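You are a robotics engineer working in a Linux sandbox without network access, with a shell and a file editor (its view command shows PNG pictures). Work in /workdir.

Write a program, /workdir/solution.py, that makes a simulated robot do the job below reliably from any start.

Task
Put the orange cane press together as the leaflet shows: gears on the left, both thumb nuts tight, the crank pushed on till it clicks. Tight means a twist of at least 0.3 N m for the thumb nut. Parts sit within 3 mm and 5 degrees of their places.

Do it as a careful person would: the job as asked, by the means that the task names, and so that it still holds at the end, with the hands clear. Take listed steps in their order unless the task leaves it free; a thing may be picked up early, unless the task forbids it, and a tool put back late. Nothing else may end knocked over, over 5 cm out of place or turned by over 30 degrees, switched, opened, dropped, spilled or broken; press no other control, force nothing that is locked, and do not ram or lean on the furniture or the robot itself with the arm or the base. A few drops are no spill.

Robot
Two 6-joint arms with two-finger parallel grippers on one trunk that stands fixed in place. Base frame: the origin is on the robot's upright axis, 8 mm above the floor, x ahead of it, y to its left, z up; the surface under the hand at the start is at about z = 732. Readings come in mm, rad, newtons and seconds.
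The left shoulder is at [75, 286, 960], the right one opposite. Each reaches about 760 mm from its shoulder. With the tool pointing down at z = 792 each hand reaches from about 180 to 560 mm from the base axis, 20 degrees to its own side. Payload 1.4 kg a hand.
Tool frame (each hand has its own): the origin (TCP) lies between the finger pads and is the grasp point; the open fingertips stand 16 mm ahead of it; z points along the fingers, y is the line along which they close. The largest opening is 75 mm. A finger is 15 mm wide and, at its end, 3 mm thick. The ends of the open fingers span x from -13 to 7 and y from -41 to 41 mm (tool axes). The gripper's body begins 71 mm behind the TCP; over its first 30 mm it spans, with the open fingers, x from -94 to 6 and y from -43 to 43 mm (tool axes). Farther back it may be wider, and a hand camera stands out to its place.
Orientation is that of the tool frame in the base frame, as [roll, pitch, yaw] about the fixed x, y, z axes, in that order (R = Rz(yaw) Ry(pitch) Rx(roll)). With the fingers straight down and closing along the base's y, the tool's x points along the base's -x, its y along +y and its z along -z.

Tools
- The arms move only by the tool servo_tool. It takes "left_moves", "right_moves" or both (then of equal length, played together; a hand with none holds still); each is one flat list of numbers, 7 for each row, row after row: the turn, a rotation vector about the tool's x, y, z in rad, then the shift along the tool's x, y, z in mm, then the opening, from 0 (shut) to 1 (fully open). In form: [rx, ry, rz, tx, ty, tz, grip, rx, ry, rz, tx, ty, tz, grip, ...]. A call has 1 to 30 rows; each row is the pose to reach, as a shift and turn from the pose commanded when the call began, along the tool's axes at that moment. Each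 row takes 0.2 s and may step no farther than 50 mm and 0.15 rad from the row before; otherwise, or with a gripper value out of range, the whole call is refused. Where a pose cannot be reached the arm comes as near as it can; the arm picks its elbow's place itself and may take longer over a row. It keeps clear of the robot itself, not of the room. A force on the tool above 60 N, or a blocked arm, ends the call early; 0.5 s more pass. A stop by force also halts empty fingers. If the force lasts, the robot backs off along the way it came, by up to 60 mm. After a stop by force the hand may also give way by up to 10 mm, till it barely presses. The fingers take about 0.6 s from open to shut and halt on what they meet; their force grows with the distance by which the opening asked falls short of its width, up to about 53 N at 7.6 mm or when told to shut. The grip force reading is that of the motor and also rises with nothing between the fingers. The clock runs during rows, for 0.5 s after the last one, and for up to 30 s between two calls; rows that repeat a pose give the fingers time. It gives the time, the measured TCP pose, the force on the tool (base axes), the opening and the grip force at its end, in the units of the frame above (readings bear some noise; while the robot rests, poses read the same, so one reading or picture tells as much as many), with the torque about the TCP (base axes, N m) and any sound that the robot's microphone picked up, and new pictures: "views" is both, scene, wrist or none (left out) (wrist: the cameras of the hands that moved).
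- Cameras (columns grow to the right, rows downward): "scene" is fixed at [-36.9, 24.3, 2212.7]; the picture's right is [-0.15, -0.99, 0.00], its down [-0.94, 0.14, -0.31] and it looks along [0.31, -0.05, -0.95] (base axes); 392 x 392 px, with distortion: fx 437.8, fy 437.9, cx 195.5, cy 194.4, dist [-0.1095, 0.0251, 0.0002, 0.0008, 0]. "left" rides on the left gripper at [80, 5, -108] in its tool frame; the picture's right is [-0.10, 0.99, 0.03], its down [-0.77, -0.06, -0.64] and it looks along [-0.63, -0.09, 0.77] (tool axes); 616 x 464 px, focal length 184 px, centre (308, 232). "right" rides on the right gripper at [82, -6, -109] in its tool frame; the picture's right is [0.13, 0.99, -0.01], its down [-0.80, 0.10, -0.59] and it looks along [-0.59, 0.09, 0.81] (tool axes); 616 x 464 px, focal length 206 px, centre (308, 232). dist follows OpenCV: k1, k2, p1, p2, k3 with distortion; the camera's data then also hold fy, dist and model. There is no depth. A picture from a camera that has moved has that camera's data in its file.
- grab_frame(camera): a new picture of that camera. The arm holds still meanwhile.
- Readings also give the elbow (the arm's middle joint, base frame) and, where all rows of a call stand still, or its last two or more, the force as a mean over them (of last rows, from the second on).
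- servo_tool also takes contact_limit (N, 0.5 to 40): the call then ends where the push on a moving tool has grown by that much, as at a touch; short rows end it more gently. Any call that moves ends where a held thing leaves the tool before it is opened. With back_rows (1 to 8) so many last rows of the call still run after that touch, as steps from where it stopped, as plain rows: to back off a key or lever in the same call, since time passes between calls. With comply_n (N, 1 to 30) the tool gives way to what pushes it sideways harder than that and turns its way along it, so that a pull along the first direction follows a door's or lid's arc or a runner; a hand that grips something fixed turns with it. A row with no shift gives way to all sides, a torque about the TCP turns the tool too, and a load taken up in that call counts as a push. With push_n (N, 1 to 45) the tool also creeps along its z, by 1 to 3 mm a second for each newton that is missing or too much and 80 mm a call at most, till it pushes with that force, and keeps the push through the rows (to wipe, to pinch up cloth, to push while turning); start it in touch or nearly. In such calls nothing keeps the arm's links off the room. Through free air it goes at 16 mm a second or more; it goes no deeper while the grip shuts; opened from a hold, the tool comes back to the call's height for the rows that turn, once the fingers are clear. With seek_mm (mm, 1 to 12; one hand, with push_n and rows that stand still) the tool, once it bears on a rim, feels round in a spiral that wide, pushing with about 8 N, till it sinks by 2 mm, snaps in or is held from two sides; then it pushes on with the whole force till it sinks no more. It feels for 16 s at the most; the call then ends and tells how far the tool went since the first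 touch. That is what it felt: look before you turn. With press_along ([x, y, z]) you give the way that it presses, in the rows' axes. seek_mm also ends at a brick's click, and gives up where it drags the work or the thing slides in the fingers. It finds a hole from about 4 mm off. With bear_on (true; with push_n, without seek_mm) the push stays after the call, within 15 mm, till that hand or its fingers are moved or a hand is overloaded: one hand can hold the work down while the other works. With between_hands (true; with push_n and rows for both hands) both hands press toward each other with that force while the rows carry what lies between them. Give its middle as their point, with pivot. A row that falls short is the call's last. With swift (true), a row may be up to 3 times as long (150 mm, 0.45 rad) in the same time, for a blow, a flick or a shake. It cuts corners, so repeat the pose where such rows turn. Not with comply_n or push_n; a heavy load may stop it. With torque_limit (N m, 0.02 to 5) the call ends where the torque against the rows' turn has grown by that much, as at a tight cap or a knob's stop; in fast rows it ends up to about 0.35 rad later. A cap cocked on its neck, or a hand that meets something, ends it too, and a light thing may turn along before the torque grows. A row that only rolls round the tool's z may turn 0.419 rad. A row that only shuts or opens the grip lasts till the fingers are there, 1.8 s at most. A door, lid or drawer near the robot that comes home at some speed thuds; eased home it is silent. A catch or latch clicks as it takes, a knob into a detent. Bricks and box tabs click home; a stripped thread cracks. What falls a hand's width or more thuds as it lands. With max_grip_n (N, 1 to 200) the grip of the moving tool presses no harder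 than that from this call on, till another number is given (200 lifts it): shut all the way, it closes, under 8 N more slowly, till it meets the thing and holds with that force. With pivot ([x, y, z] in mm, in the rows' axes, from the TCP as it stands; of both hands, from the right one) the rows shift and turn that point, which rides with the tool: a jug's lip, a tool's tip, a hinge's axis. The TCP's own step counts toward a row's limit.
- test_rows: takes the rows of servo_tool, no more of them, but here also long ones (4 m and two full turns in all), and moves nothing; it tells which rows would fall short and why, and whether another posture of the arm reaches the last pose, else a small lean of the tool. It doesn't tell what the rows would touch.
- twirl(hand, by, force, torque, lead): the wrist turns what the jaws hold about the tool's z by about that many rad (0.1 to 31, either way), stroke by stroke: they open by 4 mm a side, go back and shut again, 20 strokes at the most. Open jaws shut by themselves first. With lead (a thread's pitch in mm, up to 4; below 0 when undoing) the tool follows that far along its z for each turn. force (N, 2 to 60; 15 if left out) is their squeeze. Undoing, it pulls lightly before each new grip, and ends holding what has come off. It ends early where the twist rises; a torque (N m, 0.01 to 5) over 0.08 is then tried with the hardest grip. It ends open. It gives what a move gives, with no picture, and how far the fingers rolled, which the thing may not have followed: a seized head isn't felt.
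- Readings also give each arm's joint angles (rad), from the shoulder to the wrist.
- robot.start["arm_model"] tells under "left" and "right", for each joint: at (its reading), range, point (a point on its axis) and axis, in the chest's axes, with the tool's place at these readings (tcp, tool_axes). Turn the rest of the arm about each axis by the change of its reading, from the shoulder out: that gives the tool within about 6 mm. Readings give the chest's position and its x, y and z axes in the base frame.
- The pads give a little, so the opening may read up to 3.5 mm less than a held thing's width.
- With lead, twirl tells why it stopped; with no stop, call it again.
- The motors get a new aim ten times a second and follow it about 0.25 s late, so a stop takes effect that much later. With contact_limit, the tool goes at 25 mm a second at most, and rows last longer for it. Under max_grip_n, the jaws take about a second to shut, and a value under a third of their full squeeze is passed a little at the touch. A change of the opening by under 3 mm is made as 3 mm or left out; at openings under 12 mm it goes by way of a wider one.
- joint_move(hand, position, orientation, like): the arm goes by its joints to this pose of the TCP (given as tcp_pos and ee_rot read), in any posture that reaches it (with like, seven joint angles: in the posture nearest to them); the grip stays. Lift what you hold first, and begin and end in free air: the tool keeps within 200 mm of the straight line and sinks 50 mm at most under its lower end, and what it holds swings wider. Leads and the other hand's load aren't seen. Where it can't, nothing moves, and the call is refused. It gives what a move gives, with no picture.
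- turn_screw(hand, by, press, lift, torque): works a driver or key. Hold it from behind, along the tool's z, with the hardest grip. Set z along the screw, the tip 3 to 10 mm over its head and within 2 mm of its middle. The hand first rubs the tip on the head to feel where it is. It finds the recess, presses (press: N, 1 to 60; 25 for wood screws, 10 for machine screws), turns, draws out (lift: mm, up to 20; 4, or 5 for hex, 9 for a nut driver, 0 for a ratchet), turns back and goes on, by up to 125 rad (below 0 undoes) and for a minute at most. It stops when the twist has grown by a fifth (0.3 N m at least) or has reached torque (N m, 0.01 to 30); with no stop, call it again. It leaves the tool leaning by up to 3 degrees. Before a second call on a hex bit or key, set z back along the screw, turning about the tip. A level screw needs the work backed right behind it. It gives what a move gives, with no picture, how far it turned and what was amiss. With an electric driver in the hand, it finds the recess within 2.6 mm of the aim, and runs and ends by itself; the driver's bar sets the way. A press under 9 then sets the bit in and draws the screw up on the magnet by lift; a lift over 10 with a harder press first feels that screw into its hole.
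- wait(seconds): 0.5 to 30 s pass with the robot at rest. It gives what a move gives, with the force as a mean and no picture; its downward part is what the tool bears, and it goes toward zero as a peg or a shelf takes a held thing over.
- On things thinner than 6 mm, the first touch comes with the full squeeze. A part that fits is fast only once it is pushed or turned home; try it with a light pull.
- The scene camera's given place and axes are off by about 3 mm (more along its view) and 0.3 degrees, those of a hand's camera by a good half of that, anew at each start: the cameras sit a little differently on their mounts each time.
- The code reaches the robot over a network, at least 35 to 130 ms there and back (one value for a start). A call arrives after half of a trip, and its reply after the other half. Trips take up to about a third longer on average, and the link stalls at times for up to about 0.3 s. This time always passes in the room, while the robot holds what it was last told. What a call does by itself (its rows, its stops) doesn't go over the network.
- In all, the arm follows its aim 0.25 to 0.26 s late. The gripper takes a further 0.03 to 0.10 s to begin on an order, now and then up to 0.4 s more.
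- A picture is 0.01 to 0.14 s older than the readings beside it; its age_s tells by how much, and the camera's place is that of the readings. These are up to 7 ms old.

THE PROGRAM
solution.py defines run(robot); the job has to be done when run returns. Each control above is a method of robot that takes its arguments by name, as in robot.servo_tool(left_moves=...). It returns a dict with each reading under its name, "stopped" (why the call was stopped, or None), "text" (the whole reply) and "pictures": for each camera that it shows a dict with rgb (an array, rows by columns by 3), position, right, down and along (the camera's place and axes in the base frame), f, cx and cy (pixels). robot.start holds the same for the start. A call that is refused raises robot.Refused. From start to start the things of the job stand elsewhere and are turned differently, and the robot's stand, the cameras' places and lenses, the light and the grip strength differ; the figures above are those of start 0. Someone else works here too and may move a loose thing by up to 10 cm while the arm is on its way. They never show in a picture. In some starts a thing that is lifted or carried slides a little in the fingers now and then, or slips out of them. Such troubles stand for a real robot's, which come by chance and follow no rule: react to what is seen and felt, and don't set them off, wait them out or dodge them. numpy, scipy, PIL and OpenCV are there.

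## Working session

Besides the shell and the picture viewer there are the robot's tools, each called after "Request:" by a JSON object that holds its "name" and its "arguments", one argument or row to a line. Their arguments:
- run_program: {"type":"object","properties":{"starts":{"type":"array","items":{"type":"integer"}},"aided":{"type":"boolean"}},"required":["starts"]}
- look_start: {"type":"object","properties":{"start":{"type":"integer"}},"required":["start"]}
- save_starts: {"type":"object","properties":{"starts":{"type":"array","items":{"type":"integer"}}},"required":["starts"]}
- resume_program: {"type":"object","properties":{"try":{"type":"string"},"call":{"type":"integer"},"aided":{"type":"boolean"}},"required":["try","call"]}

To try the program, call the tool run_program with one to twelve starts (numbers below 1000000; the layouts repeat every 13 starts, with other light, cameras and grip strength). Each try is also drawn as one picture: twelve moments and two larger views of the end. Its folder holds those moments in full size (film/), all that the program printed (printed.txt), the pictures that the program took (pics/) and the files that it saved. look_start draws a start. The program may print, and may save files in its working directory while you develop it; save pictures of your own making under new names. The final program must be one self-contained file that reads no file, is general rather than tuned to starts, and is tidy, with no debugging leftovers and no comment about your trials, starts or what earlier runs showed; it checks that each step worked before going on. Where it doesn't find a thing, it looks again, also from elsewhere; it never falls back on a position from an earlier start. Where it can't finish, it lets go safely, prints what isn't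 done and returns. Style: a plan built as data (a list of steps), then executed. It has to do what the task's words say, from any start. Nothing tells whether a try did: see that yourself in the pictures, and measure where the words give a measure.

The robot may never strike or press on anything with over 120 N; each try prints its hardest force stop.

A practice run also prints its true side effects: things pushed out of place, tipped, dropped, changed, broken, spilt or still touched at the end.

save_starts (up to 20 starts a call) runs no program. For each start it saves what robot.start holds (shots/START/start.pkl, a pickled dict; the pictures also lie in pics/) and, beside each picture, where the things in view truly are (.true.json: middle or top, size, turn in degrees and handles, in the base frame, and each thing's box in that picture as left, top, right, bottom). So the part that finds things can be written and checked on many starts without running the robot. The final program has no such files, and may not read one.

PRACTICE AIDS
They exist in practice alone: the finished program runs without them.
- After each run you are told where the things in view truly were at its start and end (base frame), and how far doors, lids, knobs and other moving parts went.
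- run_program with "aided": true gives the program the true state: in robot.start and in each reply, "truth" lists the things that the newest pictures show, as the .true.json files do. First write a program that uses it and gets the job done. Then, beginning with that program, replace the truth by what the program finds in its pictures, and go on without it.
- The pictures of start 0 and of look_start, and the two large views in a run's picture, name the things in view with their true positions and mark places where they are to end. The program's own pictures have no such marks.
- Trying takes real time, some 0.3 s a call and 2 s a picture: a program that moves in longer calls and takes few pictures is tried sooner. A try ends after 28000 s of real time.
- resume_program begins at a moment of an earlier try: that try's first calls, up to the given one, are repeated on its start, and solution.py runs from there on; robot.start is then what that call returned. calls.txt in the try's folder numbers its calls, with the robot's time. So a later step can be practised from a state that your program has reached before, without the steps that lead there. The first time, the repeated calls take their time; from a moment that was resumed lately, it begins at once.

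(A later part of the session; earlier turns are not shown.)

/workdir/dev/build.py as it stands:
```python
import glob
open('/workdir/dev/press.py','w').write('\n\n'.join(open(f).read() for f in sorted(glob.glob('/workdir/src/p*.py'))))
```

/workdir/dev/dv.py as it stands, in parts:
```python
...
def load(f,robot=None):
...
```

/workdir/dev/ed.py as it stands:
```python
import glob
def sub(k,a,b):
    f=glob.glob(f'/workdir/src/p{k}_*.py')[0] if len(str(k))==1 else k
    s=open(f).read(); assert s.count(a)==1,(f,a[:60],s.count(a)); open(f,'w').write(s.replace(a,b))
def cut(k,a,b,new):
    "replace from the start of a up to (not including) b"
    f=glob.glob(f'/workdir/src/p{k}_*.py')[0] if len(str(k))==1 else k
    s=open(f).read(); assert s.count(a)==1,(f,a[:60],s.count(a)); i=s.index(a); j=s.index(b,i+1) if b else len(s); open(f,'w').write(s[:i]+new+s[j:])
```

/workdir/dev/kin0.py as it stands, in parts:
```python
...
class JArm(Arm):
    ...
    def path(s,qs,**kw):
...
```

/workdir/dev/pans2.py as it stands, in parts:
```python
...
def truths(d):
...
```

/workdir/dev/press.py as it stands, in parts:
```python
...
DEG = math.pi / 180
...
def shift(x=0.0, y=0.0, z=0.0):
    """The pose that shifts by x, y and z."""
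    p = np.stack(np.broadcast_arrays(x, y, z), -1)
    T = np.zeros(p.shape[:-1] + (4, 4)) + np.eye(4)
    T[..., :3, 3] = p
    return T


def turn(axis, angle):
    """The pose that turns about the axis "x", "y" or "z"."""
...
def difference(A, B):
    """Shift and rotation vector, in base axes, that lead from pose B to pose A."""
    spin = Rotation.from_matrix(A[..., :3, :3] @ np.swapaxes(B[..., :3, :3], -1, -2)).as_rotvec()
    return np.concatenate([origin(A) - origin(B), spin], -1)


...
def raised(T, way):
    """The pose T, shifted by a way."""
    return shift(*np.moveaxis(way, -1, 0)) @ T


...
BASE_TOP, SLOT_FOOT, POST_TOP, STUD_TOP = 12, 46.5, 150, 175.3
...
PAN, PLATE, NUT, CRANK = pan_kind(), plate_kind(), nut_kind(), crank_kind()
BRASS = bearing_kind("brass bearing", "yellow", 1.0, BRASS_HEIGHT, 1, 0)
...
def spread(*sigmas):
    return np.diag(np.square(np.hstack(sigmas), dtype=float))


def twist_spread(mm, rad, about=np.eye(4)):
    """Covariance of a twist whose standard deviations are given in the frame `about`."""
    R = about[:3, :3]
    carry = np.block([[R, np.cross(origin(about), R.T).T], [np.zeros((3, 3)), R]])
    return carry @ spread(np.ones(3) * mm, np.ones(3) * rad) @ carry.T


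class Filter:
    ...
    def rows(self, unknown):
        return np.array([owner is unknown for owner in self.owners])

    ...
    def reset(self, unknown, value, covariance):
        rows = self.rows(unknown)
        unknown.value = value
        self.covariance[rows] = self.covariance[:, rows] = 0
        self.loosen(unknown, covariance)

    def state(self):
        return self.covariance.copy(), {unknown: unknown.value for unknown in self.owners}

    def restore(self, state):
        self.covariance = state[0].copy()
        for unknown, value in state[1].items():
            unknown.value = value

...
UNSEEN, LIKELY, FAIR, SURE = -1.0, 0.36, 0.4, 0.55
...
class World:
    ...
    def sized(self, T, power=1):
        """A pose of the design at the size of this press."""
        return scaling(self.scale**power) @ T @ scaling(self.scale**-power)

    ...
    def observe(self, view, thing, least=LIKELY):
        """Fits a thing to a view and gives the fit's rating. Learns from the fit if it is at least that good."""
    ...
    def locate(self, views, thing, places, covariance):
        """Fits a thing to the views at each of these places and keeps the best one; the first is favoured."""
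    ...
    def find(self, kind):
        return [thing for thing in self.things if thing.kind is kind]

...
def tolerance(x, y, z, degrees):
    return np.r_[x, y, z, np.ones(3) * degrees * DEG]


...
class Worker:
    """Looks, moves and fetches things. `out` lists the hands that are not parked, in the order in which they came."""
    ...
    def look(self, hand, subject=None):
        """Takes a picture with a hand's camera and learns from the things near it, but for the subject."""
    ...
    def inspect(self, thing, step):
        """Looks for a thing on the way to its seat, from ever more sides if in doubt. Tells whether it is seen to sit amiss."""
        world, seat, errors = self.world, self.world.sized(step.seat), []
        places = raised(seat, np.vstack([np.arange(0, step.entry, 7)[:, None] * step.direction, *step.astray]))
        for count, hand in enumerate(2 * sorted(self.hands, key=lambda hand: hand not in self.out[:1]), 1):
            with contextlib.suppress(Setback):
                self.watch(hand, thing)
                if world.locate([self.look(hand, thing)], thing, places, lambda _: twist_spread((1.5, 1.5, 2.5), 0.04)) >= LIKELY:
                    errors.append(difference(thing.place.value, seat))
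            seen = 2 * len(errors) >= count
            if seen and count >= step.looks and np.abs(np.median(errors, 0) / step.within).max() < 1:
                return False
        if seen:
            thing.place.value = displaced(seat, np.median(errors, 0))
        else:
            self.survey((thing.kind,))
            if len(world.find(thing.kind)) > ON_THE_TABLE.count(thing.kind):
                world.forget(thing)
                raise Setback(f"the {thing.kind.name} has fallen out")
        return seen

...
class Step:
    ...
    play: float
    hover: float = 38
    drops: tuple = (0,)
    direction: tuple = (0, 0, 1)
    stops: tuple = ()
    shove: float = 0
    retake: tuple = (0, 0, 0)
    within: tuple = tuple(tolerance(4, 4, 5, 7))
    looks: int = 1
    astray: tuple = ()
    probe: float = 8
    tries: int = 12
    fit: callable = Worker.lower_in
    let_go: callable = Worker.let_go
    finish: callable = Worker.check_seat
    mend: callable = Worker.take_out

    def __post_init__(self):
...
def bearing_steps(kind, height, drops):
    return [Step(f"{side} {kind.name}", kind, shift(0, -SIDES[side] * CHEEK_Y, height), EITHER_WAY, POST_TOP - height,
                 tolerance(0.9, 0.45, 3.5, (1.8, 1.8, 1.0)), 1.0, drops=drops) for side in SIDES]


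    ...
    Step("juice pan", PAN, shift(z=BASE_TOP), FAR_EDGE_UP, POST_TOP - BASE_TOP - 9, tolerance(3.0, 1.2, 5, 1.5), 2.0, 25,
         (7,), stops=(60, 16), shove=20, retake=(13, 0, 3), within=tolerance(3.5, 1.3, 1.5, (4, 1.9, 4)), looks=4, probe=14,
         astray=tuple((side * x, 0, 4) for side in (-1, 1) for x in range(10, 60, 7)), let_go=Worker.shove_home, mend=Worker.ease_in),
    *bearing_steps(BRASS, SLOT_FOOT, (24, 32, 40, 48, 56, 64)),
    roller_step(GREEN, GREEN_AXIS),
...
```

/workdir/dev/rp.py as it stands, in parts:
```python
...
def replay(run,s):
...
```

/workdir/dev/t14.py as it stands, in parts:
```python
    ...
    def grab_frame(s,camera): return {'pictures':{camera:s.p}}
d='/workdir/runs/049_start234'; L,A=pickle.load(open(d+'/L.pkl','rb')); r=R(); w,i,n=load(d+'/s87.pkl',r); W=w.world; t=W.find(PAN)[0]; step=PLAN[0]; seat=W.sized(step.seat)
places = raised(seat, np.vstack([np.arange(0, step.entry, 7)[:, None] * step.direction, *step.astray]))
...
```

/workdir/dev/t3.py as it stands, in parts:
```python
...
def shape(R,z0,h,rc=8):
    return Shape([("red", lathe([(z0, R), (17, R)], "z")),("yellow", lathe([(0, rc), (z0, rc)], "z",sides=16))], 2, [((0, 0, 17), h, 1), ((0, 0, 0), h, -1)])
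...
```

Request:
{"name": "run_program", "arguments": {
  "starts": [251,253,222,158,167,209],
  "aided": true
}}

```text
start 251: the program ran to its end; ended at 825 s after 320 calls; force stops 0; side effects: none; picture: runs/055_start251/film.png
truly, at the start (base frame, mm): juice pan middle [250.0, 247.0, 751.0], turned -103.0 degrees; brass bearing middle [562.0, 362.0, 750.0], turned -164.0 degrees; brass bearing middle [245.0, -30.0, 750.0], turned 150.0 degrees; white bearing middle [459.0, 44.0, 762.0], turned -64.0 degrees; white bearing middle [475.0, 311.0, 762.0], turned 11.0 degrees; black bearing middle [370.0, 389.0, 756.0], turned -112.0 degrees; black bearing middle [437.0, 242.0, 756.0], turned -43.0 degrees; green gear roller middle [361.0, -184.0, 771.0], turned -90.0 degrees; blue gear roller middle [432.0, -172.0, 771.0], turned -104.0 degrees; top plate middle [588.0, 159.0, 754.0], turned -86.0 degrees; thumb nut middle [233.0, 161.0, 748.0], turned -133.0 degrees; thumb nut middle [215.0, 37.0, 748.0], turned -88.0 degrees; press crank middle [226.0, -142.0, 751.0], turned -178.0 degrees; roller rest middle [396.0, -178.0, 749.0], turned -70.0 degrees; press leaflet middle [684.0, -200.0, 873.0], turned -85.0 degrees
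truly, at the end (base frame, mm): juice pan middle [355.0, 58.0, 762.0], turned -92.0 degrees; brass bearing middle [562.0, 362.0, 750.0], turned -164.0 degrees; brass bearing middle [245.0, -30.0, 750.0], turned 150.0 degrees; white bearing middle [459.0, 44.0, 762.0], turned -64.0 degrees; white bearing middle [475.0, 311.0, 762.0], turned 11.0 degrees; black bearing middle [370.0, 389.0, 756.0], turned -112.0 degrees; black bearing middle [437.0, 242.0, 756.0], turned -43.0 degrees; green gear roller middle [361.0, -184.0, 771.0], turned -90.0 degrees; blue gear roller middle [432.0, -172.0, 771.0], turned -104.0 degrees; top plate middle [588.0, 159.0, 754.0], turned -86.0 degrees; thumb nut middle [233.0, 161.0, 748.0], turned -133.0 degrees; thumb nut middle [215.0, 37.0, 748.0], turned -88.0 degrees; press crank middle [226.0, -142.0, 751.0], turned -178.0 degrees; roller rest middle [396.0, -178.0, 749.0], turned -70.0 degrees; press leaflet middle [684.0, -200.0, 873.0], turned -85.0 degrees

start 253: the program ran to its end; ended at 943 s after 386 calls; force stops 0; side effects: none; picture: runs/055_start253/film.png
truly, at the start (base frame, mm): juice pan middle [328.0, -7.0, 761.0], turned 1.0 degrees; brass bearing middle [438.0, -123.0, 760.0], turned 162.0 degrees; brass bearing middle [215.0, 49.0, 760.0], turned 63.0 degrees; white bearing middle [459.0, 190.0, 773.0], turned -150.0 degrees; white bearing middle [535.0, 99.0, 773.0], turned -27.0 degrees; black bearing middle [483.0, -219.0, 766.0], turned 139.0 degrees; black bearing middle [386.0, 227.0, 766.0], turned -26.0 degrees; green gear roller middle [672.0, -203.0, 784.0], turned -48.0 degrees; blue gear roller middle [733.0, -167.0, 784.0], turned -50.0 degrees; top plate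 middle [607.0, 241.0, 764.0], turned 101.0 degrees; thumb nut middle [237.0, 156.0, 758.0], turned -132.0 degrees; thumb nut middle [345.0, 326.0, 758.0], turned 88.0 degrees; press crank middle [579.0, -331.0, 761.0], turned -119.0 degrees; roller rest middle [702.0, -185.0, 758.0], turned -49.0 degrees
truly, at the end (base frame, mm): juice pan middle [512.0, -35.0, 774.0], turned -46.0 degrees; brass bearing middle [438.0, -123.0, 760.0], turned 162.0 degrees; white bearing middle [459.0, 190.0, 773.0], turned -150.0 degrees; white bearing middle [535.0, 99.0, 773.0], turned -27.0 degrees; black bearing middle [483.0, -219.0, 766.0], turned 139.0 degrees; black bearing middle [386.0, 227.0, 766.0], turned -26.0 degrees; green gear roller middle [672.0, -203.0, 784.0], turned -48.0 degrees; blue gear roller middle [733.0, -167.0, 784.0], turned -50.0 degrees; top plate middle [607.0, 241.0, 764.0], turned 101.0 degrees; thumb nut middle [237.0, 156.0, 758.0], turned -132.0 degrees; thumb nut middle [345.0, 326.0, 758.0], turned 88.0 degrees; press crank middle [579.0, -331.0, 761.0], turned -119.0 degrees; roller rest middle [702.0, -185.0, 758.0], turned -49.0 degrees

start 222: the program ran to its end; ended at 1120 s after 434 calls; force stops 0; side effects: none; picture: runs/055_start222/film.png
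truly, at the start (base frame, mm): juice pan middle [687.0, -39.0, 761.0], turned 59.0 degrees; brass bearing middle [438.0, -263.0, 760.0], turned 131.0 degrees; brass bearing middle [354.0, -107.0, 760.0], turned 117.0 degrees; white bearing middle [315.0, -192.0, 772.0], turned -103.0 degrees; white bearing middle [444.0, 3.0, 772.0], turned 156.0 degrees; black bearing middle [418.0, 110.0, 766.0], turned 58.0 degrees; black bearing middle [520.0, 134.0, 766.0], turned 23.0 degrees; green gear roller middle [510.0, -335.0, 783.0], turned -98.0 degrees; blue gear roller middle [585.0, -341.0, 783.0], turned -116.0 degrees; top plate middle [377.0, -363.0, 764.0], turned -143.0 degrees; thumb nut middle [426.0, 183.0, 758.0], turned 3.0 degrees; thumb nut middle [585.0, 121.0, 758.0], turned 59.0 degrees; press crank middle [326.0, 65.0, 761.0], turned 160.0 degrees; roller rest middle [547.0, -338.0, 759.0], turned -84.0 degrees; press leaflet middle [838.0, -381.0, 882.0], turned -70.0 degrees
truly, at the end (base frame, mm): juice pan middle [476.0, -136.0, 772.0], turned 94.0 degrees; brass bearing middle [438.0, -263.0, 760.0], turned 131.0 degrees; brass bearing middle [354.0, -107.0, 760.0], turned 117.0 degrees; white bearing middle [315.0, -192.0, 772.0], turned -103.0 degrees; white bearing middle [444.0, 3.0, 772.0], turned 156.0 degrees; black bearing middle [520.0, 134.0, 766.0], turned 23.0 degrees; green gear roller middle [510.0, -335.0, 783.0], turned -98.0 degrees; blue gear roller middle [585.0, -341.0, 783.0], turned -116.0 degrees; top plate middle [377.0, -363.0, 764.0], turned -143.0 degrees; thumb nut middle [426.0, 183.0, 758.0], turned 3.0 degrees; thumb nut middle [585.0, 121.0, 758.0], turned 59.0 degrees; press crank middle [326.0, 65.0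, 761.0], turned 160.0 degrees; roller rest middle [547.0, -338.0, 759.0], turned -84.0 degrees

start 158: the program ran to its end; ended at 1189 s after 506 calls; force stops 0; side effects: none; picture: runs/055_start158/film.png
truly, at the start (base frame, mm): juice pan middle [382.0, -407.0, 744.0], turned -108.0 degrees; brass bearing middle [415.0, -296.0, 743.0], turned 163.0 degrees; brass bearing middle [495.0, 137.0, 743.0], turned 4.0 degrees; white bearing middle [374.0, 272.0, 756.0], turned -101.0 degrees; white bearing middle [528.0, 73.0, 756.0], turned -174.0 degrees; black bearing middle [348.0, -71.0, 749.0], turned -141.0 degrees; black bearing middle [564.0, 244.0, 749.0], turned 117.0 degrees; green gear roller middle [534.0, -355.0, 765.0], turned -161.0 degrees; blue gear roller middle [605.0, -374.0, 765.0], turned -160.0 degrees; top plate middle [672.0, -69.0, 747.0], turned 17.0 degrees; thumb nut middle [403.0, -140.0, 741.0], turned 49.0 degrees; thumb nut middle [392.0, 197.0, 741.0], turned -55.0 degrees; press crank middle [383.0, 66.0, 744.0], turned 33.0 degrees
truly, at the end (base frame, mm): juice pan middle [498.0, -152.0, 757.0], turned -96.0 degrees; brass bearing middle [415.0, -296.0, 743.0], turned 163.0 degrees; brass bearing middle [495.0, 137.0, 743.0], turned 4.0 degrees; white bearing middle [374.0, 272.0, 756.0], turned -101.0 degrees; white bearing middle [528.0, 73.0, 756.0], turned -174.0 degrees; black bearing middle [348.0, -71.0, 749.0], turned -141.0 degrees; black bearing middle [564.0, 244.0, 749.0], turned 117.0 degrees; green gear roller middle [534.0, -355.0, 765.0], turned -161.0 degrees; blue gear roller middle [605.0, -374.0, 765.0], turned -160.0 degrees; top plate middle [672.0, -69.0, 747.0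], turned 17.0 degrees; thumb nut middle [403.0, -140.0, 741.0], turned 49.0 degrees; thumb nut middle [392.0, 197.0, 741.0], turned -55.0 degrees; press crank middle [383.0, 66.0, 744.0], turned 33.0 degrees; roller rest middle [569.0, -364.0, 740.0], turned -95.0 degrees

start 167: the program ran to its end; ended at 941 s after 399 calls; force stops 0; side effects: none; picture: runs/055_start167/film.png
truly, at the start (base frame, mm): juice pan middle [393.0, 209.0, 756.0], turned 131.0 degrees; brass bearing middle [387.0, -149.0, 755.0], turned 133.0 degrees; brass bearing middle [341.0, -75.0, 755.0], turned -46.0 degrees; white bearing middle [311.0, 384.0, 768.0], turned -151.0 degrees; white bearing middle [496.0, 243.0, 768.0], turned -91.0 degrees; black bearing middle [324.0, 108.0, 761.0], turned 124.0 degrees; black bearing middle [327.0, 320.0, 761.0], turned -104.0 degrees; green gear roller middle [525.0, -228.0, 777.0], turned -89.0 degrees; blue gear roller middle [601.0, -201.0, 777.0], turned -142.0 degrees; top plate middle [648.0, 114.0, 759.0], turned -113.0 degrees; thumb nut middle [605.0, 341.0, 753.0], turned 28.0 degrees; thumb nut middle [316.0, -24.0, 753.0], turned -99.0 degrees; press crank middle [376.0, -234.0, 756.0], turned 173.0 degrees; roller rest middle [561.0, -211.0, 753.0], turned -55.0 degrees; press leaflet middle [843.0, -285.0, 877.0], turned -81.0 degrees
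truly, at the end (base frame, mm): juice pan middle [474.0, -21.0, 769.0], turned 95.0 degrees; brass bearing middle [387.0, -149.0, 755.0], turned 133.0 degrees; brass bearing middle [341.0, -75.0, 755.0], turned -46.0 degrees; white bearing middle [311.0, 384.0, 768.0], turned -151.0 degrees; white bearing middle [496.0, 243.0, 768.0], turned -91.0 degrees; black bearing middle [324.0, 108.0, 761.0], turned 124.0 degrees; black bearing middle [327.0, 320.0, 761.0], turned -104.0 degrees; green gear roller middle [525.0, -228.0, 777.0], turned -89.0 degrees; blue gear roller middle [601.0, -201.0, 777.0], turned -142.0 degrees; top plate middle [648.0, 114.0, 759.0], turned -113.0 degrees; thumb nut middle [605.0, 341.0, 753.0], turned 28.0 degrees; thumb nut middle [316.0, -24.0, 753.0], turned -99.0 degrees; press crank middle [376.0, -234.0, 756.0], turned 173.0 degrees; roller rest middle [561.0, -211.0, 753.0], turned -55.0 degrees

start 209: the program ran to its end; ended at 823 s after 296 calls; force stops 0; side effects: none; picture: runs/055_start209/film.png
truly, at the start (base frame, mm): juice pan middle [687.0, -39.0, 761.0], turned 59.0 degrees; brass bearing middle [438.0, -263.0, 760.0], turned 131.0 degrees; brass bearing middle [354.0, -107.0, 760.0], turned 117.0 degrees; white bearing middle [315.0, -192.0, 772.0], turned -103.0 degrees; white bearing middle [444.0, 3.0, 772.0], turned 156.0 degrees; black bearing middle [418.0, 110.0, 766.0], turned 58.0 degrees; black bearing middle [520.0, 134.0, 766.0], turned 23.0 degrees; green gear roller middle [510.0, -335.0, 783.0], turned -98.0 degrees; blue gear roller middle [585.0, -341.0, 783.0], turned -116.0 degrees; top plate middle [377.0, -363.0, 764.0], turned -143.0 degrees; thumb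 nut middle [426.0, 183.0, 758.0], turned 3.0 degrees; thumb nut middle [585.0, 121.0, 758.0], turned 59.0 degrees; press crank middle [326.0, 65.0, 761.0], turned 160.0 degrees; roller rest middle [547.0, -338.0, 759.0], turned -84.0 degrees; press leaflet middle [838.0, -381.0, 882.0], turned -70.0 degrees
truly, at the end (base frame, mm): juice pan middle [473.0, -135.0, 772.0], turned 94.0 degrees; brass bearing middle [438.0, -263.0, 760.0], turned 131.0 degrees; brass bearing middle [354.0, -107.0, 760.0], turned 117.0 degrees; white bearing middle [315.0, -192.0, 772.0], turned -103.0 degrees; white bearing middle [444.0, 3.0, 772.0], turned 156.0 degrees; black bearing middle [418.0, 110.0, 766.0], turned 58.0 degrees; black bearing middle [520.0, 134.0, 766.0], turned 23.0 degrees; green gear roller middle [510.0, -335.0, 783.0], turned -98.0 degrees; blue gear roller middle [585.0, -341.0, 783.0], turned -116.0 degrees; top plate middle [377.0, -363.0, 764.0], turned -143.0 degrees; thumb nut middle [585.0, 121.0, 758.0], turned 59.0 degrees; press crank middle [326.0, 65.0, 761.0], turned 160.0 degrees; roller rest middle [547.0, -338.0, 759.0], turned -84.0 degrees; press leaflet middle [838.0, -381.0, 882.0], turned -70.0 degrees
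```

```bash
cd /workdir/dev; python3 pans2.py 055; grep -h "FORCED" ../runs/055*/log.txt | sort | uniq -c; grep "!!" ../runs/055*/log.txt | cut -c9-150
```

```text
158 79 29.4 [ 2.3 -0.8] 0 T 0 seen [ 1.6  0.  -0.4 -0.   0.2 -0.2] ok
158 147 29.3 [2.2 0.2] 0 T 0 seen [-2.4 -0.2 -4.8  0.1  0.6  0.1] nudge
158 173   -  [-1.8 -0.2] 0 T 0 seen [-1.7 -0.6 -1.2 -0.1  0.8  0. ] ok
158 249 28.9 [2.2 0.2] 0 T 0 seen [ 1.3  0.4 -0.6 -0.2  0.2 -0.2] ok
158 330 29.4 [2.  1.2] 0 T 0 seen [-1.   1.  -1.4  0.   0.2 -0. ] nudge
158 356   -  [-1.9  0.8] 0 T 0 seen [-1.4  1.  -1.6  0.1  0.9  0. ] 
158 424 29.6 [2.  1.2] 1 T 0 seen [-2.2  1.2 -3.8  0.1  0.8  0.8] 
158 492 29.2 [ 2.3 -0.8] 0 T 0 seen [-1.2 -0.2 -3.4 -0.2  0.6  0.4] ok
167 77 29.9 [0.6 0.6] -2 T 0 seen [ 0.6 -0.1 -0.8  0.4  1.  -1.7] ok
167 140 30.2 [1.7 1.5] 0 T 0 seen [-0.2  1.  -1.1 -0.1  1.  -0.2] ok
167 200 30.5 [ 2.2 -2.6] -1 T 0 seen [ 0.4 -1.6 -0.1  0.   0.1 -0.2] 
167 262 30.4 [ 1.4 -0.5] -1 T 0 seen [ 1.  -0.4 -0.4  0.2  0.5 -0.6] ok
167 323 30.3 [ 2.3 -1.6] 0 T 0 seen [ 0.6 -1.6  0.2  0.3  0.5  0.1] 
167 386 30.3 [ 1.4 -0.5] -2 T 0 seen [-0.  -0.2 -0.3  1.2  0.1 -1.2] ok
209 83 40.0 [-5.5  0.8] 0 T 3 seen [-2.9  1.3  0.1  0.7  3.   1. ] nudge
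209 108   -  [1.5 1.3] 1 T 0 seen [ 0.9  1.2  0.2 -0.6  1.   0.8] ok
209 173 34.9 [1.6 2.3] 0 T 0 seen [ 1.4  2.3 -0.1  0.2  1.1  0.6] 
209 232 34.5 [1.5 1.3] 0 T 0 seen [-3.8  0.5 -6.7  0.2  0.2  0.4] nudge
209 256   -  [-1.5  1.5] 0 T 0 seen [-1.2  1.1 -1.2  0.   0.6 -0.2] ok
209 270   -  [-1.5  1.5] 0 T 0 seen [-1.6  1.2 -0.2  1.   0.5  0.4] ok
209 284   -  [-1.5  1.5] 0 T 0 seen [-2.   0.9 -0.2  1.   0.8  0.2] ok
222 78 40.5 [1.6 2.2] 0 T 0 seen [-1.8  1.3 -3.7  0.6  1.2  0.2] NG
222 105   -  [1.6 2.2] 0 T 0 seen [-0.9  1.2  0.4 -0.2  1.  -0.2] ok
222 164 34.3 [1.6 2.2] 0 T 0 seen [-1.3  1.6 -5.2  0.8  0.2  0.5] nudge
222 187   -  [-1.4  1.4] 0 T 0 seen [-1.8  1.2 -1.6  0.1  1.6  0. ] 
222 267 34.0 [ 6.4 -1.1] 1 T 3 seen [ 1.8 -0.2  4.2  2.2 -0.6  1.6] nudge
222 288   -  [-1.7 -2.6] 0 T 0 seen [-1.5 -1.8 -1.2 -0.6  1.2 -0.4] 
222 356 34.3 [1.6 2.2] 0 T 0 seen [-1.5  0.9 -3.6  0.7  0.2  0.1] 
222 423 34.3 [1.5 0.2] 0 T 0 seen [0.8 0.4 0.  0.  0.8 0. ] ok
251 113 29.6 [1.1 0.1] 0 T 0 seen [-0.4 -0.8 -0.8  0.1  2.   0. ] nudge
251 134   -  [2.1 0.1] 0 T 0 seen [-0.4 -0.4 -0.4 -0.3  0.8  0.1] ok
251 189 29.8 [2.1 0.1] 0 T 0 seen [ 2.1 -1.  -0.3  0.3 -0.1  0.2] ok
251 244 29.1 [1.1 0.1] -1 T 0 seen [ 0.3 -0.4 -0.3  0.   0.4 -0.8] ok
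251 306 29.0 [ 1.1 -0.9] -1 T 0 seen [ 1.3 -0.5  0.4  0.   1.7 -0.4] ok
253 91 29.3 [ 1.5 -1.2] -1 T 0 seen [ 1.2 -0.4  0.2  1.6 -0.9 -1.2] ok
253 155 29.5 [ 2.3 -1.8] 0 T 0 seen [ 1.6 -1.2 -0.   0.7 -0.4  0. ] ok
253 229 24.0 [-7.2  2.7] 0 T 3 seen [-2.2  0.4 -1.3  0.   2.1 -0.2] nudge
253 250   -  [1.4 1.7] 1 T 0 seen [ 0.8  1.  -1.4  0.4  0.   0.4] ok
253 316 29.6 [ 2.3 -1.8] 0 T 0 seen [ 1.6 -1.4 -0.2  0.6 -0.2 -0.2] 
253 374 24.6 [1.4 1.7] 2 T 0 seen [ 1.2  1.  -0.1  0.6  0.3  1.2] ok
      2 FORCED False
     14 FORCED True
055_start253/log.txt:   [51] !! stopped in row 7 (right hand): the force on the tool changed by as much as was asked; the commanded pose now l
055_start253/log.txt:   [188] !! stopped in row 14 (right hand): the force on the tool changed by as much as was asked; the commanded pose now
```

```bash
cd /workdir/dev; cat rp.py; cat > pans3.py <<'E'
"collect the pan inspections: state, views, truth"
from rp import *
import re,copy
sys.argv=sys.argv[:1]; from pans2 import truths
out=[]
for d in sorted(x for a in ('052','053','054','055') for x in glob.glob(f'/workdir/runs/{a}*')):
    _,T=truths(d)
    for e in sorted(glob.glob('/workdir/runs/*_start'+d.split('start')[-1])):
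        if not os.path.exists(e+'/L.pkl'): continue
        last,_=truths(e)
        if 'top plate' in last and last['top plate'][0]['centre'][2]>850: break
    B=np.array([x['centre'] for k in last if 'bearing' in k for x in last[k]]); c=B.mean(0); u=np.linalg.svd((B-c)[:,:2])[2][0]; u*=np.sign(u[1]); R=np.array([[u[1],-u[0]],u])
    c=(c+np.mean([x['centre'] for x in last['thumb nut']],0))/2
    parts=re.split(r'\n\[(\d+)\] juice pan t=[^\n]*',open(d+'/log.txt').read().split('] left brass')[0])
    for s,b in zip(parts[1::2],parts[2::2]):
        ns=[int(x) for x in re.findall(r'\[(\d+)-\d+\] locate',b)]
        if ns and ns[0] in T: p=T[ns[0]]; out.append((d[-12:],int(s),ns,(R@(p['centre']-c)[:2]).round(1),p['tilt']))
pickle.dump(out,open('pans3.pkl','wb')); print(len(out))
E
python3 pans3.py
```

```text
"replay helpers: feed recorded pictures to a saved worker"
from dv import *
def replay(run,s):
    d=glob.glob(f'/workdir/runs/{run}*')[0]; w,i,n=load(f'{d}/s{s}.pkl'); L,A=pickle.load(open(d+'/L.pkl','rb')); N={l[0]:l for l in L}
    def at(n):
        for h in w.hands:
            o=[l[3] for l in L if l[0]<=n and h.side+'_tcp_pos' in l[3]][-1]; h.take(o)
            m=[l[0] for l in L if l[0]<=n and l[1]=='grab_frame' and l[2]['camera']==h.side]
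            if m: h.picture=lambda m=m[-1]:loadpic(f'{d}/raw/{m}.png')
        return N[n][3].get('truth')
    return w,PLAN[i],at,N
def zoom(v,items,p,r=30,size=500):
    sc=size/(2*r); c=v.project(apply(inv(v.pose()),[p]))[0]; M=np.array([[sc,0,(r-c[0])*sc],[0,sc,(r-c[1])*sc]])
    im=cv2.warpAffine(np.ascontiguousarray((255*(v.rgb[...,::-1]/255.)**0.8).astype(np.uint8)),M,(size,size),flags=cv2.INTER_CUBIC)
    for k,(sh,T) in enumerate(items):
        C=inv(v.pose())@T; uv=v.project(apply(C,sh.edges_seen(origin(inv(C)),3000)[:,0]))@M[:,:2].T+M[:,2]
        for q in uv: cv2.circle(im,tuple(np.round(np.clip(q,-999,9999)*16).astype(int)),20,[(255,0,255),(255,255,0),(0,255,0)][min(k,2)],-1,cv2.LINE_AA,4)
    return np.ascontiguousarray(im[::-1,::-1])
65
```

```bash
cd /workdir/dev; cat > pans4.py <<'E'
from rp import *
C=pickle.load(open('pans3.pkl','rb'))[int(sys.argv[1])::2]; out=[]
def perch(x): 
    a=math.atan2(5.5,112.5-abs(x)); return shift(x,0,BASE_TOP+55*a)@turn('y',-math.copysign(a,x))
for run,s,ns,xy,tilt in C:
    w,st,at,N=replay(run,s); W=w.world; t=W.find(PAN)[0]; seat=W.sized(st.seat); rows=[]
    for n in ns:
        try: at(n)
        except IndexError: continue
        h=[h for h in w.hands if h.side==N[n][2]['camera']][0]; v=w.look(h,t); st0=w.belief.state(); row=[]
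        for P in (st.seat,perch(-4),perch(4)):
            w.belief.restore(st0); w.belief.reset(t.place,W.sized(P),twist_spread((2,1.5,0.4),(0.008,0.008,0.03)))
            r=W.observe(v,t,0.2); row.append(np.r_[r,difference(t.place.value,seat)*np.repeat([1,1/DEG],3)])
        w.belief.restore(st0); rows.append(row)
    out.append((run,s,xy,tilt,np.array(rows)))
pickle.dump(out,open(f'pans4_{sys.argv[1]}.pkl','wb'))
E
time (python3 pans4.py 0 & python3 pans4.py 1; wait); cat > pans5.py <<'E'
from dv import *
O=pickle.load(open('pans4_0.pkl','rb'))+pickle.load(open('pans4_1.pkl','rb'))
for run,s,xy,tilt,R in sorted(O,key=lambda o:o[3]*np.sign(o[2][0])):
    k=0 if not tilt else 1+int(xy[0]>0)
    print(run[:3],run[-3:],s,xy,k,'win',R[:,:,0].argmax(1),(100*(R[:,1:,0]-R[:,:1,0]).mean(0)).round().astype(int),'err',(np.median(R[:,k,1:3],0)-xy).round(1))
E
python3 pans5.py
```

```text
052 251 133 [-1.9  1. ] 1 win [1 1] [ 2 -7] err [-0.2  0. ]
053 251 157 [-1.9  1. ] 1 win [0 1 1 1] [  1 -10] err [-0.   0.1]
053 251 230 [-1.9  1. ] 1 win [0 1 1 1] [ 4 -6] err [-1.5  0.4]
053 251 300 [-1.9  1. ] 1 win [0 1 1 1] [ 1 -7] err [-0.3  1. ]
052 251 74 [-1.9  1. ] 1 win [1 1 1 1] [ 7 -7] err [0.5 0.1]
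053 251 133 [-1.9  1. ] 1 win [1 0 0 1] [ 1 -7] err [0.2 0. ]
053 251 205 [-1.9  1. ] 1 win [1 1 1 1] [ 5 -5] err [0.  0.5]
053 251 255 [-1.9  1. ] 1 win [0 0 1 1] [ 3 -9] err [-0.4 -0.3]
053 251 362 [-2.9  1. ] 1 win [1 0 1 0] [  1 -16] err [-0.2 -0.6]
055 209 80 [-5.5  0.8] 1 win [1 1 1 1] [  5 -13] err [0.6 0.2]
055 253 226 [-7.2  2.7] 1 win [1 1 1 1] [  3 -17] err [-0.2 -1.6]
052 250 147 [ 1.5 -0.4] 0 win [0 0] [-6 -6] err [-1.3  0.1]
052 254 74 [0.9 1.2] 0 win [2 0] [-2 -8] err [-0.9 -0.6]
052 256 81 [1.4 0.9] 0 win [0 0 0] [-2 -8] err [-0.2 -0.2]
052 257 141 [0.6 1.3] 0 win [0 1] [ 1 -1] err [-0.3 -0.9]
053 251 431 [0.1 1.1] 0 win [0 0 1 2] [ 0 -2] err [0.2 0.2]
053 251 602 [ 0.1 -0.9] 0 win [0 1 0 2] [ 2 -2] err [-0.8  0.6]
054 253 98 [-2.  -0.6] 0 win [1 0 1 2] [-3 -3] err [-0.5  0.7]
054 253 156 [-2.  -0.6] 0 win [0 2 0 2] [-4 -1] err [-0.2  0.9]
055 158 144 [2.2 0.2] 0 win [1 0 0 0] [-3 -7] err [-0.6 -0.1]
055 158 246 [2.2 0.2] 0 win [0 0 0 0] [-5 -6] err [-0.5  0.3]
055 158 353 [-1.9  0.8] 0 win [0 0 2 0] [-3 -4] err [-0.5  0.2]
055 158 489 [ 2.3 -0.8] 0 win [0 1 0 0] [-1 -5] err [-1.1  0.5]
055 167 137 [1.7 1.5] 0 win [0 0 0 1] [-2 -7] err [-0.5 -0.7]
055 167 259 [ 1.4 -0.5] 0 win [0 0 0 0] [ -3 -10] err [-0.7  0.1]
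055 167 383 [ 1.4 -0.5] 0 win [0 0 1 0] [ -5 -11] err [-0.6  0.1]
055 209 104 [1.5 1.3] 0 win [0 0 0 1] [-3 -6] err [-0.5  0. ]
055 209 229 [1.5 1.3] 0 win [2 1 0 1] [-1 -8] err [-0.6  0. ]
055 209 268 [-1.5  1.5] 0 win [1 1 0 0] [  0 -13] err [-0.3  0.1]
055 222 75 [1.6 2.2] 0 win [0 1 0 1] [-1 -4] err [-0.7 -1. ]
055 222 161 [1.6 2.2] 0 win [1 0 0 1] [ 0 -3] err [-0.9  0. ]
055 222 353 [1.6 2.2] 0 win [0 1 0 1] [-1 -5] err [-0.8 -0.9]
055 251 110 [1.1 0.1] 0 win [0 0 1 1] [-2 -7] err [-0.1 -0.2]
055 251 186 [2.1 0.1] 0 win [0 0 0 2] [-4 -3] err [ 0.1 -0.5]
055 251 303 [ 1.1 -0.9] 0 win [0 1 0 1] [ 0 -2] err [0.2 0.5]
055 253 152 [ 2.3 -1.8] 0 win [0 2 1 2] [2 3] err [-0.3  0.5]
055 253 247 [1.4 1.7] 0 win [0 2 1 0] [-3 -4] err [ 0.  -0.4]
055 253 371 [1.4 1.7] 0 win [0 1 1 0] [-1 -5] err [-0.3 -0.7]
052 252 73 [ 1.3 -0.1] 0 win [0 0] [ -6 -11] err [-0.3 -0.9]
052 255 67 [-0.3  0.7] 0 win [0 1 1] [ 2 -1] err [-1.  -0.1]
052 257 77 [1.6 1.2] 0 win [0 0 0 1] [-3 -9] err [-0.1  0.7]
053 251 515 [0.  2.1] 0 win [0 0 1 1] [ 0 -5] err [ 0.3 -0.7]
054 253 129 [-2.  -0.6] 0 win [1 2 0 0] [-2 -1] err [-0.2  0.8]
055 158 76 [ 2.3 -0.8] 0 win [0 0 0 0] [-7 -9] err [-0.5  0.8]
055 158 170 [-1.8 -0.2] 0 win [0 1 1 0] [ -2 -10] err [-0.5 -0.3]
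055 158 327 [2.  1.2] 0 win [0 0 0 0] [-5 -7] err [-0.9 -0. ]
055 158 421 [2.  1.2] 0 win [1 1 0 0] [-1 -6] err [-1.3 -0.1]
055 167 74 [0.6 0.6] 0 win [0 0 0 1] [-2 -5] err [-0.9 -0.4]
055 167 197 [ 2.2 -2.6] 0 win [0 0 1 0] [ -6 -10] err [-0.9  0.6]
055 167 320 [ 2.3 -1.6] 0 win [0 0 0 1] [-5 -9] err [-1.5  0. ]
055 209 170 [1.6 2.3] 0 win [0 0 0 1] [-2 -8] err [-0.1  0.5]
055 209 253 [-1.5  1.5] 0 win [0 0 0 0] [-5 -6] err [-0.6 -0.4]
055 209 282 [-1.5  1.5] 0 win [1 0 1 0] [-1 -9] err [-0.2 -0.1]
055 222 103 [1.6 2.2] 0 win [0 0 0 1] [ 0 -6] err [-1.1 -0.9]
055 222 184 [-1.4  1.4] 0 win [0 0 1 0] [-1 -6] err [-1.1 -0.3]
055 222 285 [-1.7 -2.6] 0 win [1 1 0 0] [-4 -5] err [0.4 0.1]
055 222 420 [1.5 0.2] 0 win [0 1 1 0] [-1 -3] err [-0.5  0.3]
055 251 131 [2.1 0.1] 0 win [2 0 1 0] [-3 -1] err [-0.6  0.4]
055 251 241 [1.1 0.1] 0 win [0 2 0 1] [-3 -5] err [-0.1 -0.2]
055 253 88 [ 1.5 -1.2] 0 win [0 2 1 1] [-2 -2] err [-0.6  0.4]
055 253 313 [ 2.3 -1.8] 0 win [0 2 1 1] [ 1 -3] err [-0.4  0.5]
052 253 79 [2.9 0.3] 2 win [2 2 2 2] [-5  3] err [-0.1  0.2]
055 222 264 [ 6.4 -1.1] 2 win [2 2 0 2] [-5  2] err [0.1 0.1]
052 253 107 [2.9 0.3] 2 win [2 2] [-11   1] err [-0.9 -0.1]
054 253 79 [2.9 0.3] 2 win [2 2 2 2] [-5  3] err [-0.1  0. ]
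real	1m17.007s
user	2m30.710s
sys	0m1.389s
```

```bash
cd /workdir/dev; python3 - <<'E'
s=open('pans4.py').read()
s=s.replace("for P in (st.seat,perch(-4),perch(4)):","for P,cov in [(shift(x,0,z)@st.seat,twist_spread((sx,1.5,sz),(rx,ry,0.04))) for x,z,sx,sz,rx,ry in ((0,0,1.5,2.5,.04,.04),(0,0,1.5,1.0,.04,.04),(0,1.2,1.5,0.8,.01,.04),(0,1.2,2.5,0.8,.01,.04),(0,0,2.5,0.8,.01,.04),(0,1.2,2.5,1.2,.01,.06))]:").replace("twist_spread((2,1.5,0.4),(0.008,0.008,0.03))","cov")
open('pans4.py','w').write(s)
E
(python3 pans4.py 0 & python3 pans4.py 1; wait); cat > pans5.py <<'E'
from dv import *
O=pickle.load(open('pans4_0.pkl','rb'))+pickle.load(open('pans4_1.pkl','rb')); O=[o for o in O if len(o[4])>=3]
K=np.array([0 if not o[3] else 1+int(o[2][0]>0) for o in O]); XY=np.array([o[2] for o in O])
for f in (np.median,np.mean):
  M=np.array([f(o[4],0) for o in O])
  for j in range(M.shape[1]):
    m=M[:,j]; s=K==0
    print(j,'seated ry %.1f±%.1f [%.1f %.1f] z %.1f±%.1f [%.1f %.1f] xerr %.1f±%.1f yerr %.2f'%(m[s,5].mean(),m[s,5].std(),m[s,5].min(),m[s,5].max(),m[s,3].mean(),m[s,3].std(),m[s,3].min(),m[s,3].max(),(m[s,1]-XY[s,0]).mean(),(m[s,1]-XY[s,0]).std(),(m[s,2]-XY[s,1]).std()),'near',np.sort(m[K==1,5]).round(1),'far',m[K==2,5].round(1),m[K==2,3].round(1))
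E
python3 pans5.py
```

```text
0 seated ry 0.7±0.5 [-0.3 1.7] z -0.2±0.5 [-1.6 0.5] xerr -0.5±0.5 yerr 0.62 near [1.9 2.  2.2 2.6 2.6 2.9 3.5 3.6 4.  4.3] far [-2.3 -0.3 -3.1] [2.3 4.4 2.3]
1 seated ry 0.7±0.5 [-1.1 1.7] z -0.1±0.3 [-0.9 0.2] xerr -0.5±0.5 yerr 0.57 near [1.8 1.8 1.9 2.  2.4 2.9 3.3 3.6 4.2 4.2] far [-3.1 -0.7 -3.1] [1.  1.8 1. ]
2 seated ry 0.6±0.6 [-1.1 1.9] z 0.7±0.2 [0.1 1.1] xerr -1.0±0.7 yerr 0.49 near [1.  2.2 2.5 2.7 3.  3.1 3.5 3.6 4.4 4.6] far [-3.3 -1.1 -3.4] [1.6 2.1 1.5]
3 seated ry 0.7±0.7 [-1.1 2.0] z 0.8±0.2 [0.3 1.2] xerr -1.1±0.7 yerr 0.52 near [1.  2.  2.4 2.5 2.8 2.9 3.6 3.7 4.3 4.6] far [-3.4 -1.3 -3.4] [1.5 1.6 1.5]
4 seated ry 0.7±0.5 [-0.5 1.8] z -0.1±0.1 [-0.5 0.1] xerr -0.5±0.4 yerr 0.49 near [1.6 1.8 2.1 2.4 2.9 3.1 3.6 3.6 4.3 4.5] far [-3.4 -1.3 -3.4] [0.6 0.7 0.5]
5 seated ry 0.8±0.6 [-0.9 2.0] z 0.6±0.3 [-0.1 1.1] xerr -0.9±0.6 yerr 0.52 near [1.9 2.1 2.2 2.6 2.9 3.2 3.8 4.  4.5 4.9] far [-3.4 -1.7 -3.5] [1.8 2.1 1.7]
0 seated ry 0.7±0.5 [-0.3 1.9] z -0.3±0.5 [-1.6 0.8] xerr -0.6±0.6 yerr 0.60 near [1.9 2.  2.4 2.5 2.9 2.9 3.5 3.8 3.8 4.4] far [-2.5 -0.2 -3. ] [1.8 4.8 2.3]
1 seated ry 0.6±0.5 [-0.9 1.5] z -0.1±0.3 [-0.9 0.4] xerr -0.6±0.5 yerr 0.58 near [1.6 1.8 1.9 2.8 2.8 3.1 3.3 3.5 4.  4.1] far [-3.  -0.8 -3.1] [1.  2.1 1. ]
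2 seated ry 0.6±0.6 [-1.0 1.8] z 0.7±0.2 [0.1 1.2] xerr -1.1±0.6 yerr 0.53 near [1.2 2.3 2.4 2.8 3.  3.  3.1 3.6 4.2 4.3] far [-3.4 -1.  -3.4] [1.6 2.1 1.5]
3 seated ry 0.7±0.7 [-1.0 2.1] z 0.8±0.2 [0.4 1.2] xerr -1.1±0.5 yerr 0.55 near [1.2 1.9 2.4 2.6 2.8 2.9 3.3 3.7 4.1 4.4] far [-3.5 -1.3 -3.4] [1.5 1.6 1.5]
4 seated ry 0.6±0.5 [-0.4 1.5] z -0.1±0.1 [-0.5 0.2] xerr -0.5±0.4 yerr 0.52 near [1.5 1.5 2.1 2.2 2.7 3.1 3.4 3.5 4.1 4.3] far [-3.2 -1.4 -3.2] [0.6 0.6 0.5]
5 seated ry 0.8±0.7 [-0.8 2.3] z 0.6±0.3 [-0.2 1.2] xerr -1.0±0.5 yerr 0.55 near [1.7 1.9 2.2 2.4 2.9 3.1 3.4 4.  4.4 4.7] far [-3.5 -2.  -3.5] [1.8 2.  1.7]
```

```bash
cd /workdir/dev; cat > e1.py <<'E'
from ed import *
sub(9,'''lambda _: twist_spread((1.5, 1.5, 2.5), 0.04)) >= LIKELY''','''lambda _: spread(step.slack)) >= LIKELY''')
sub(9,'''    looks: int = 1
''','''    slack: tuple = tuple(tolerance(1.5, 1.5, 2.5, 2.3))
    looks: int = 1
''')
cut(9,'''         (7,), stops=(60, 16)''','''    *bearing_steps(BRASS''','''         (7,), stops=(60, 16), probe=14, shove=20, retake=(13, 0, 3), let_go=Worker.shove_home, mend=Worker.ease_in,
         astray=tuple((side * x, 0, 3.5) for side in (-1, 1) for x in range(11, 60, 7)),
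         slack=tolerance(2.5, 1.5, 0.8, (0.6, 2.3, 2.3)), within=tolerance(3.2, 1.3, 1.5, (4, 1.7, 4)), looks=4),
''')
E
python3 e1.py; python3 build.py; grep -n "^def spread" -A4 press.py; cat > pans6.py <<'E'
from rp import *
C=pickle.load(open('pans3.pkl','rb'))+[('049_start234',87,[90,94,99,104],np.array([24,1]),4)]
for run,s,ns,xy,tilt in [c for c in C if len(c[2])==4 and (c[0][:3] in('055','049') or c[4])][int(sys.argv[1])::2]:
    w,st,at,N=replay(run,s); W=w.world; t=W.find(PAN)[0]; seat=W.sized(st.seat); rows=[]
    places = raised(seat, np.vstack([np.arange(0, st.entry, 7)[:, None] * st.direction, *st.astray]))
    for n in ns:
        at(n); h=[h for h in w.hands if h.side==N[n][2]['camera']][0]
        W.locate([w.look(h,t)],t,places,lambda _:spread(st.slack)); rows.append(difference(t.place.value,seat))
    m=np.median(rows,0); print(run[:3],run[-3:],s,xy,tilt,(m*np.repeat([1,1/DEG],3)).round(1),np.flatnonzero(np.abs(m/st.within)>1),flush=True)
E
(python3 pans6.py 0 > a.txt & python3 pans6.py 1 > b.txt; wait); cat a.txt b.txt
```

```text
744:def spread(*sigmas):
745-    return np.diag(np.square(np.hstack(sigmas), dtype=float))
746-
747-
748-def twist_spread(mm, rad, about=np.eye(4)):
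052 251 74 [-1.9  1. ] 3 [ 0.3  0.4 -0.  -0.1  3.6  0.7] [4]
053 251 133 [-1.9  1. ] 3 [-0.8  0.3 -0.2 -0.   1.7  0.6] []
053 251 205 [-1.9  1. ] 3 [-0.1  1.  -0.1  0.   4.2  0.2] [4]
053 251 255 [-1.9  1. ] 3 [-1.   1.   0.2 -0.1  2.9  0.2] [4]
053 251 362 [-2.9  1. ] 3 [-2.  -0.2  0.  -0.1  1.5  0.5] []
055 158 76 [ 2.3 -0.8] 0 [ 2.8  0.1  0.2  0.   0.5 -0.2] []
055 158 170 [-1.8 -0.2] 0 [-2.3 -0.5 -0.3 -0.1  0.8  0.1] []
055 158 327 [2.  1.2] 0 [ 2.   1.1  0.  -0.  -0.1 -0.1] []
055 158 421 [2.  1.2] 0 [ 0.8  1.1 -0.1  0.1  1.1  0.8] []
055 167 74 [0.6 0.6] 0 [ 0.6  0.1 -0.3  0.1  0.9 -1.9] []
055 167 197 [ 2.2 -2.6] 0 [ 1.2 -2.  -0.2  0.2 -0.  -0.1] [1]
055 167 320 [ 2.3 -1.6] 0 [ 0.6 -1.6  0.   0.2  0.5  0.2] [1]
055 209 80 [-5.5  0.8] 3 [-3.3  1.   0.3  0.2  2.9  0.7] [0 4]
055 209 170 [1.6 2.3] 0 [ 1.4  2.4 -0.1  0.2  1.1  0.5] [1]
055 209 253 [-1.5  1.5] 0 [-2.2  1.1 -0.3 -0.1  0.6 -0.2] []
055 209 282 [-1.5  1.5] 0 [-1.9  1.4  0.2  0.3  0.9 -0. ] [1]
055 222 103 [1.6 2.2] 0 [ 0.6  1.4  0.  -0.1  1.  -0.2] [1]
055 222 184 [-1.4  1.4] 0 [-2.6  1.1 -0.3 -0.   1.4 -0.1] []
055 222 285 [-1.7 -2.6] 0 [-1.1 -2.4 -0.1 -0.1  0.4 -0.3] [1]
055 222 420 [1.5 0.2] 0 [ 0.9  0.5 -0.   0.1  0.7  0. ] []
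055 251 131 [2.1 0.1] 0 [ 2.1  0.4 -0.3  0.2 -0.5  0.1] []
055 251 241 [1.1 0.1] 0 [ 0.9 -0.3  0.1  0.   0.3 -0.8] []
055 253 88 [ 1.5 -1.2] 0 [ 0.9 -0.7 -0.1  0.5 -0.3 -1.5] []
055 253 226 [-7.2  2.7] 3 [-6.1  0.9  0.4 -0.3  2.8 -0.2] [0 4]
055 253 313 [ 2.3 -1.8] 0 [ 1.8 -1.4 -0.1  0.5 -0.1 -0.2] [1]
049 234 87 [24  1] 4 [25.8  0.8  3.1 -0.2 -1.4  0.1] [0 2]
052 253 79 [2.9 0.3] 3 [ 3.   0.4  0.6  0.5 -3.4  1. ] [4]
053 251 157 [-1.9  1. ] 3 [-1.   1.3  0.2 -0.3  2.4  0.2] [1 4]
053 251 230 [-1.9  1. ] 3 [-1.   1.2 -0.1 -0.   4.5  0.4] [4]
053 251 300 [-1.9  1. ] 3 [-0.4  1.8  0.1  0.1  3.5  0.6] [1 4]
054 253 79 [2.9 0.3] 3 [ 2.8  0.3  0.5  0.6 -3.4  1. ] [4]
055 158 144 [2.2 0.2] 0 [ 1.9  0.2 -0.1 -0.  -0.1 -0. ] []
055 158 246 [2.2 0.2] 0 [ 1.8  0.4 -0.2 -0.2  0.  -0.2] []
055 158 353 [-1.9  0.8] 0 [-2.3  1.  -0.5 -0.1  0.9 -0. ] []
055 158 489 [ 2.3 -0.8] 0 [ 0.9 -0.3 -0.1 -0.1  0.6  0.4] []
055 167 137 [1.7 1.5] 0 [ 1.3  0.8 -0.2  0.1  1.1 -0.1] []
055 167 259 [ 1.4 -0.5] 0 [ 0.7 -0.4 -0.   0.3  0.5 -0.4] []
055 167 383 [ 1.4 -0.5] 0 [ 0.8 -0.4 -0.2  0.   0.6 -1.5] []
055 209 104 [1.5 1.3] 0 [ 1.   1.3 -0.  -0.1  1.   1. ] []
055 209 229 [1.5 1.3] 0 [ 0.9  1.3  0.  -0.   0.9  0.2] [1]
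055 209 268 [-1.5  1.5] 0 [-2.   1.6  0.1  0.4  0.7  0.2] [1]
055 222 75 [1.6 2.2] 0 [0.5 1.  0.1 0.1 1.2 0.2] []
055 222 161 [1.6 2.2] 0 [ 0.6  2.  -0.2  0.4  1.   0.4] [1]
055 222 264 [ 6.4 -1.1] 3 [ 7.  -0.9  0.8  0.3 -1.7  1. ] [0 4]
055 222 353 [1.6 2.2] 0 [0.5 1.8 0.1 0.3 1.3 0.1] [1]
055 251 110 [1.1 0.1] 0 [ 0.9 -0.1  0.1  0.2  1.   0.4] []
055 251 186 [2.1 0.1] 0 [ 2.3 -0.8 -0.1  0.1 -0.   0.2] []
055 251 303 [ 1.1 -0.9] 0 [ 1.5 -0.4 -0.1  0.   0.7 -0.3] []
055 253 152 [ 2.3 -1.8] 0 [ 1.9 -1.3  0.   0.7 -0.3  0. ] []
055 253 247 [1.4 1.7] 0 [ 1.8  1.1 -0.1  0.4 -0.2  0.7] []
055 253 371 [1.4 1.7] 0 [ 1.1  1.  -0.  -0.   0.6  0.9] []
```

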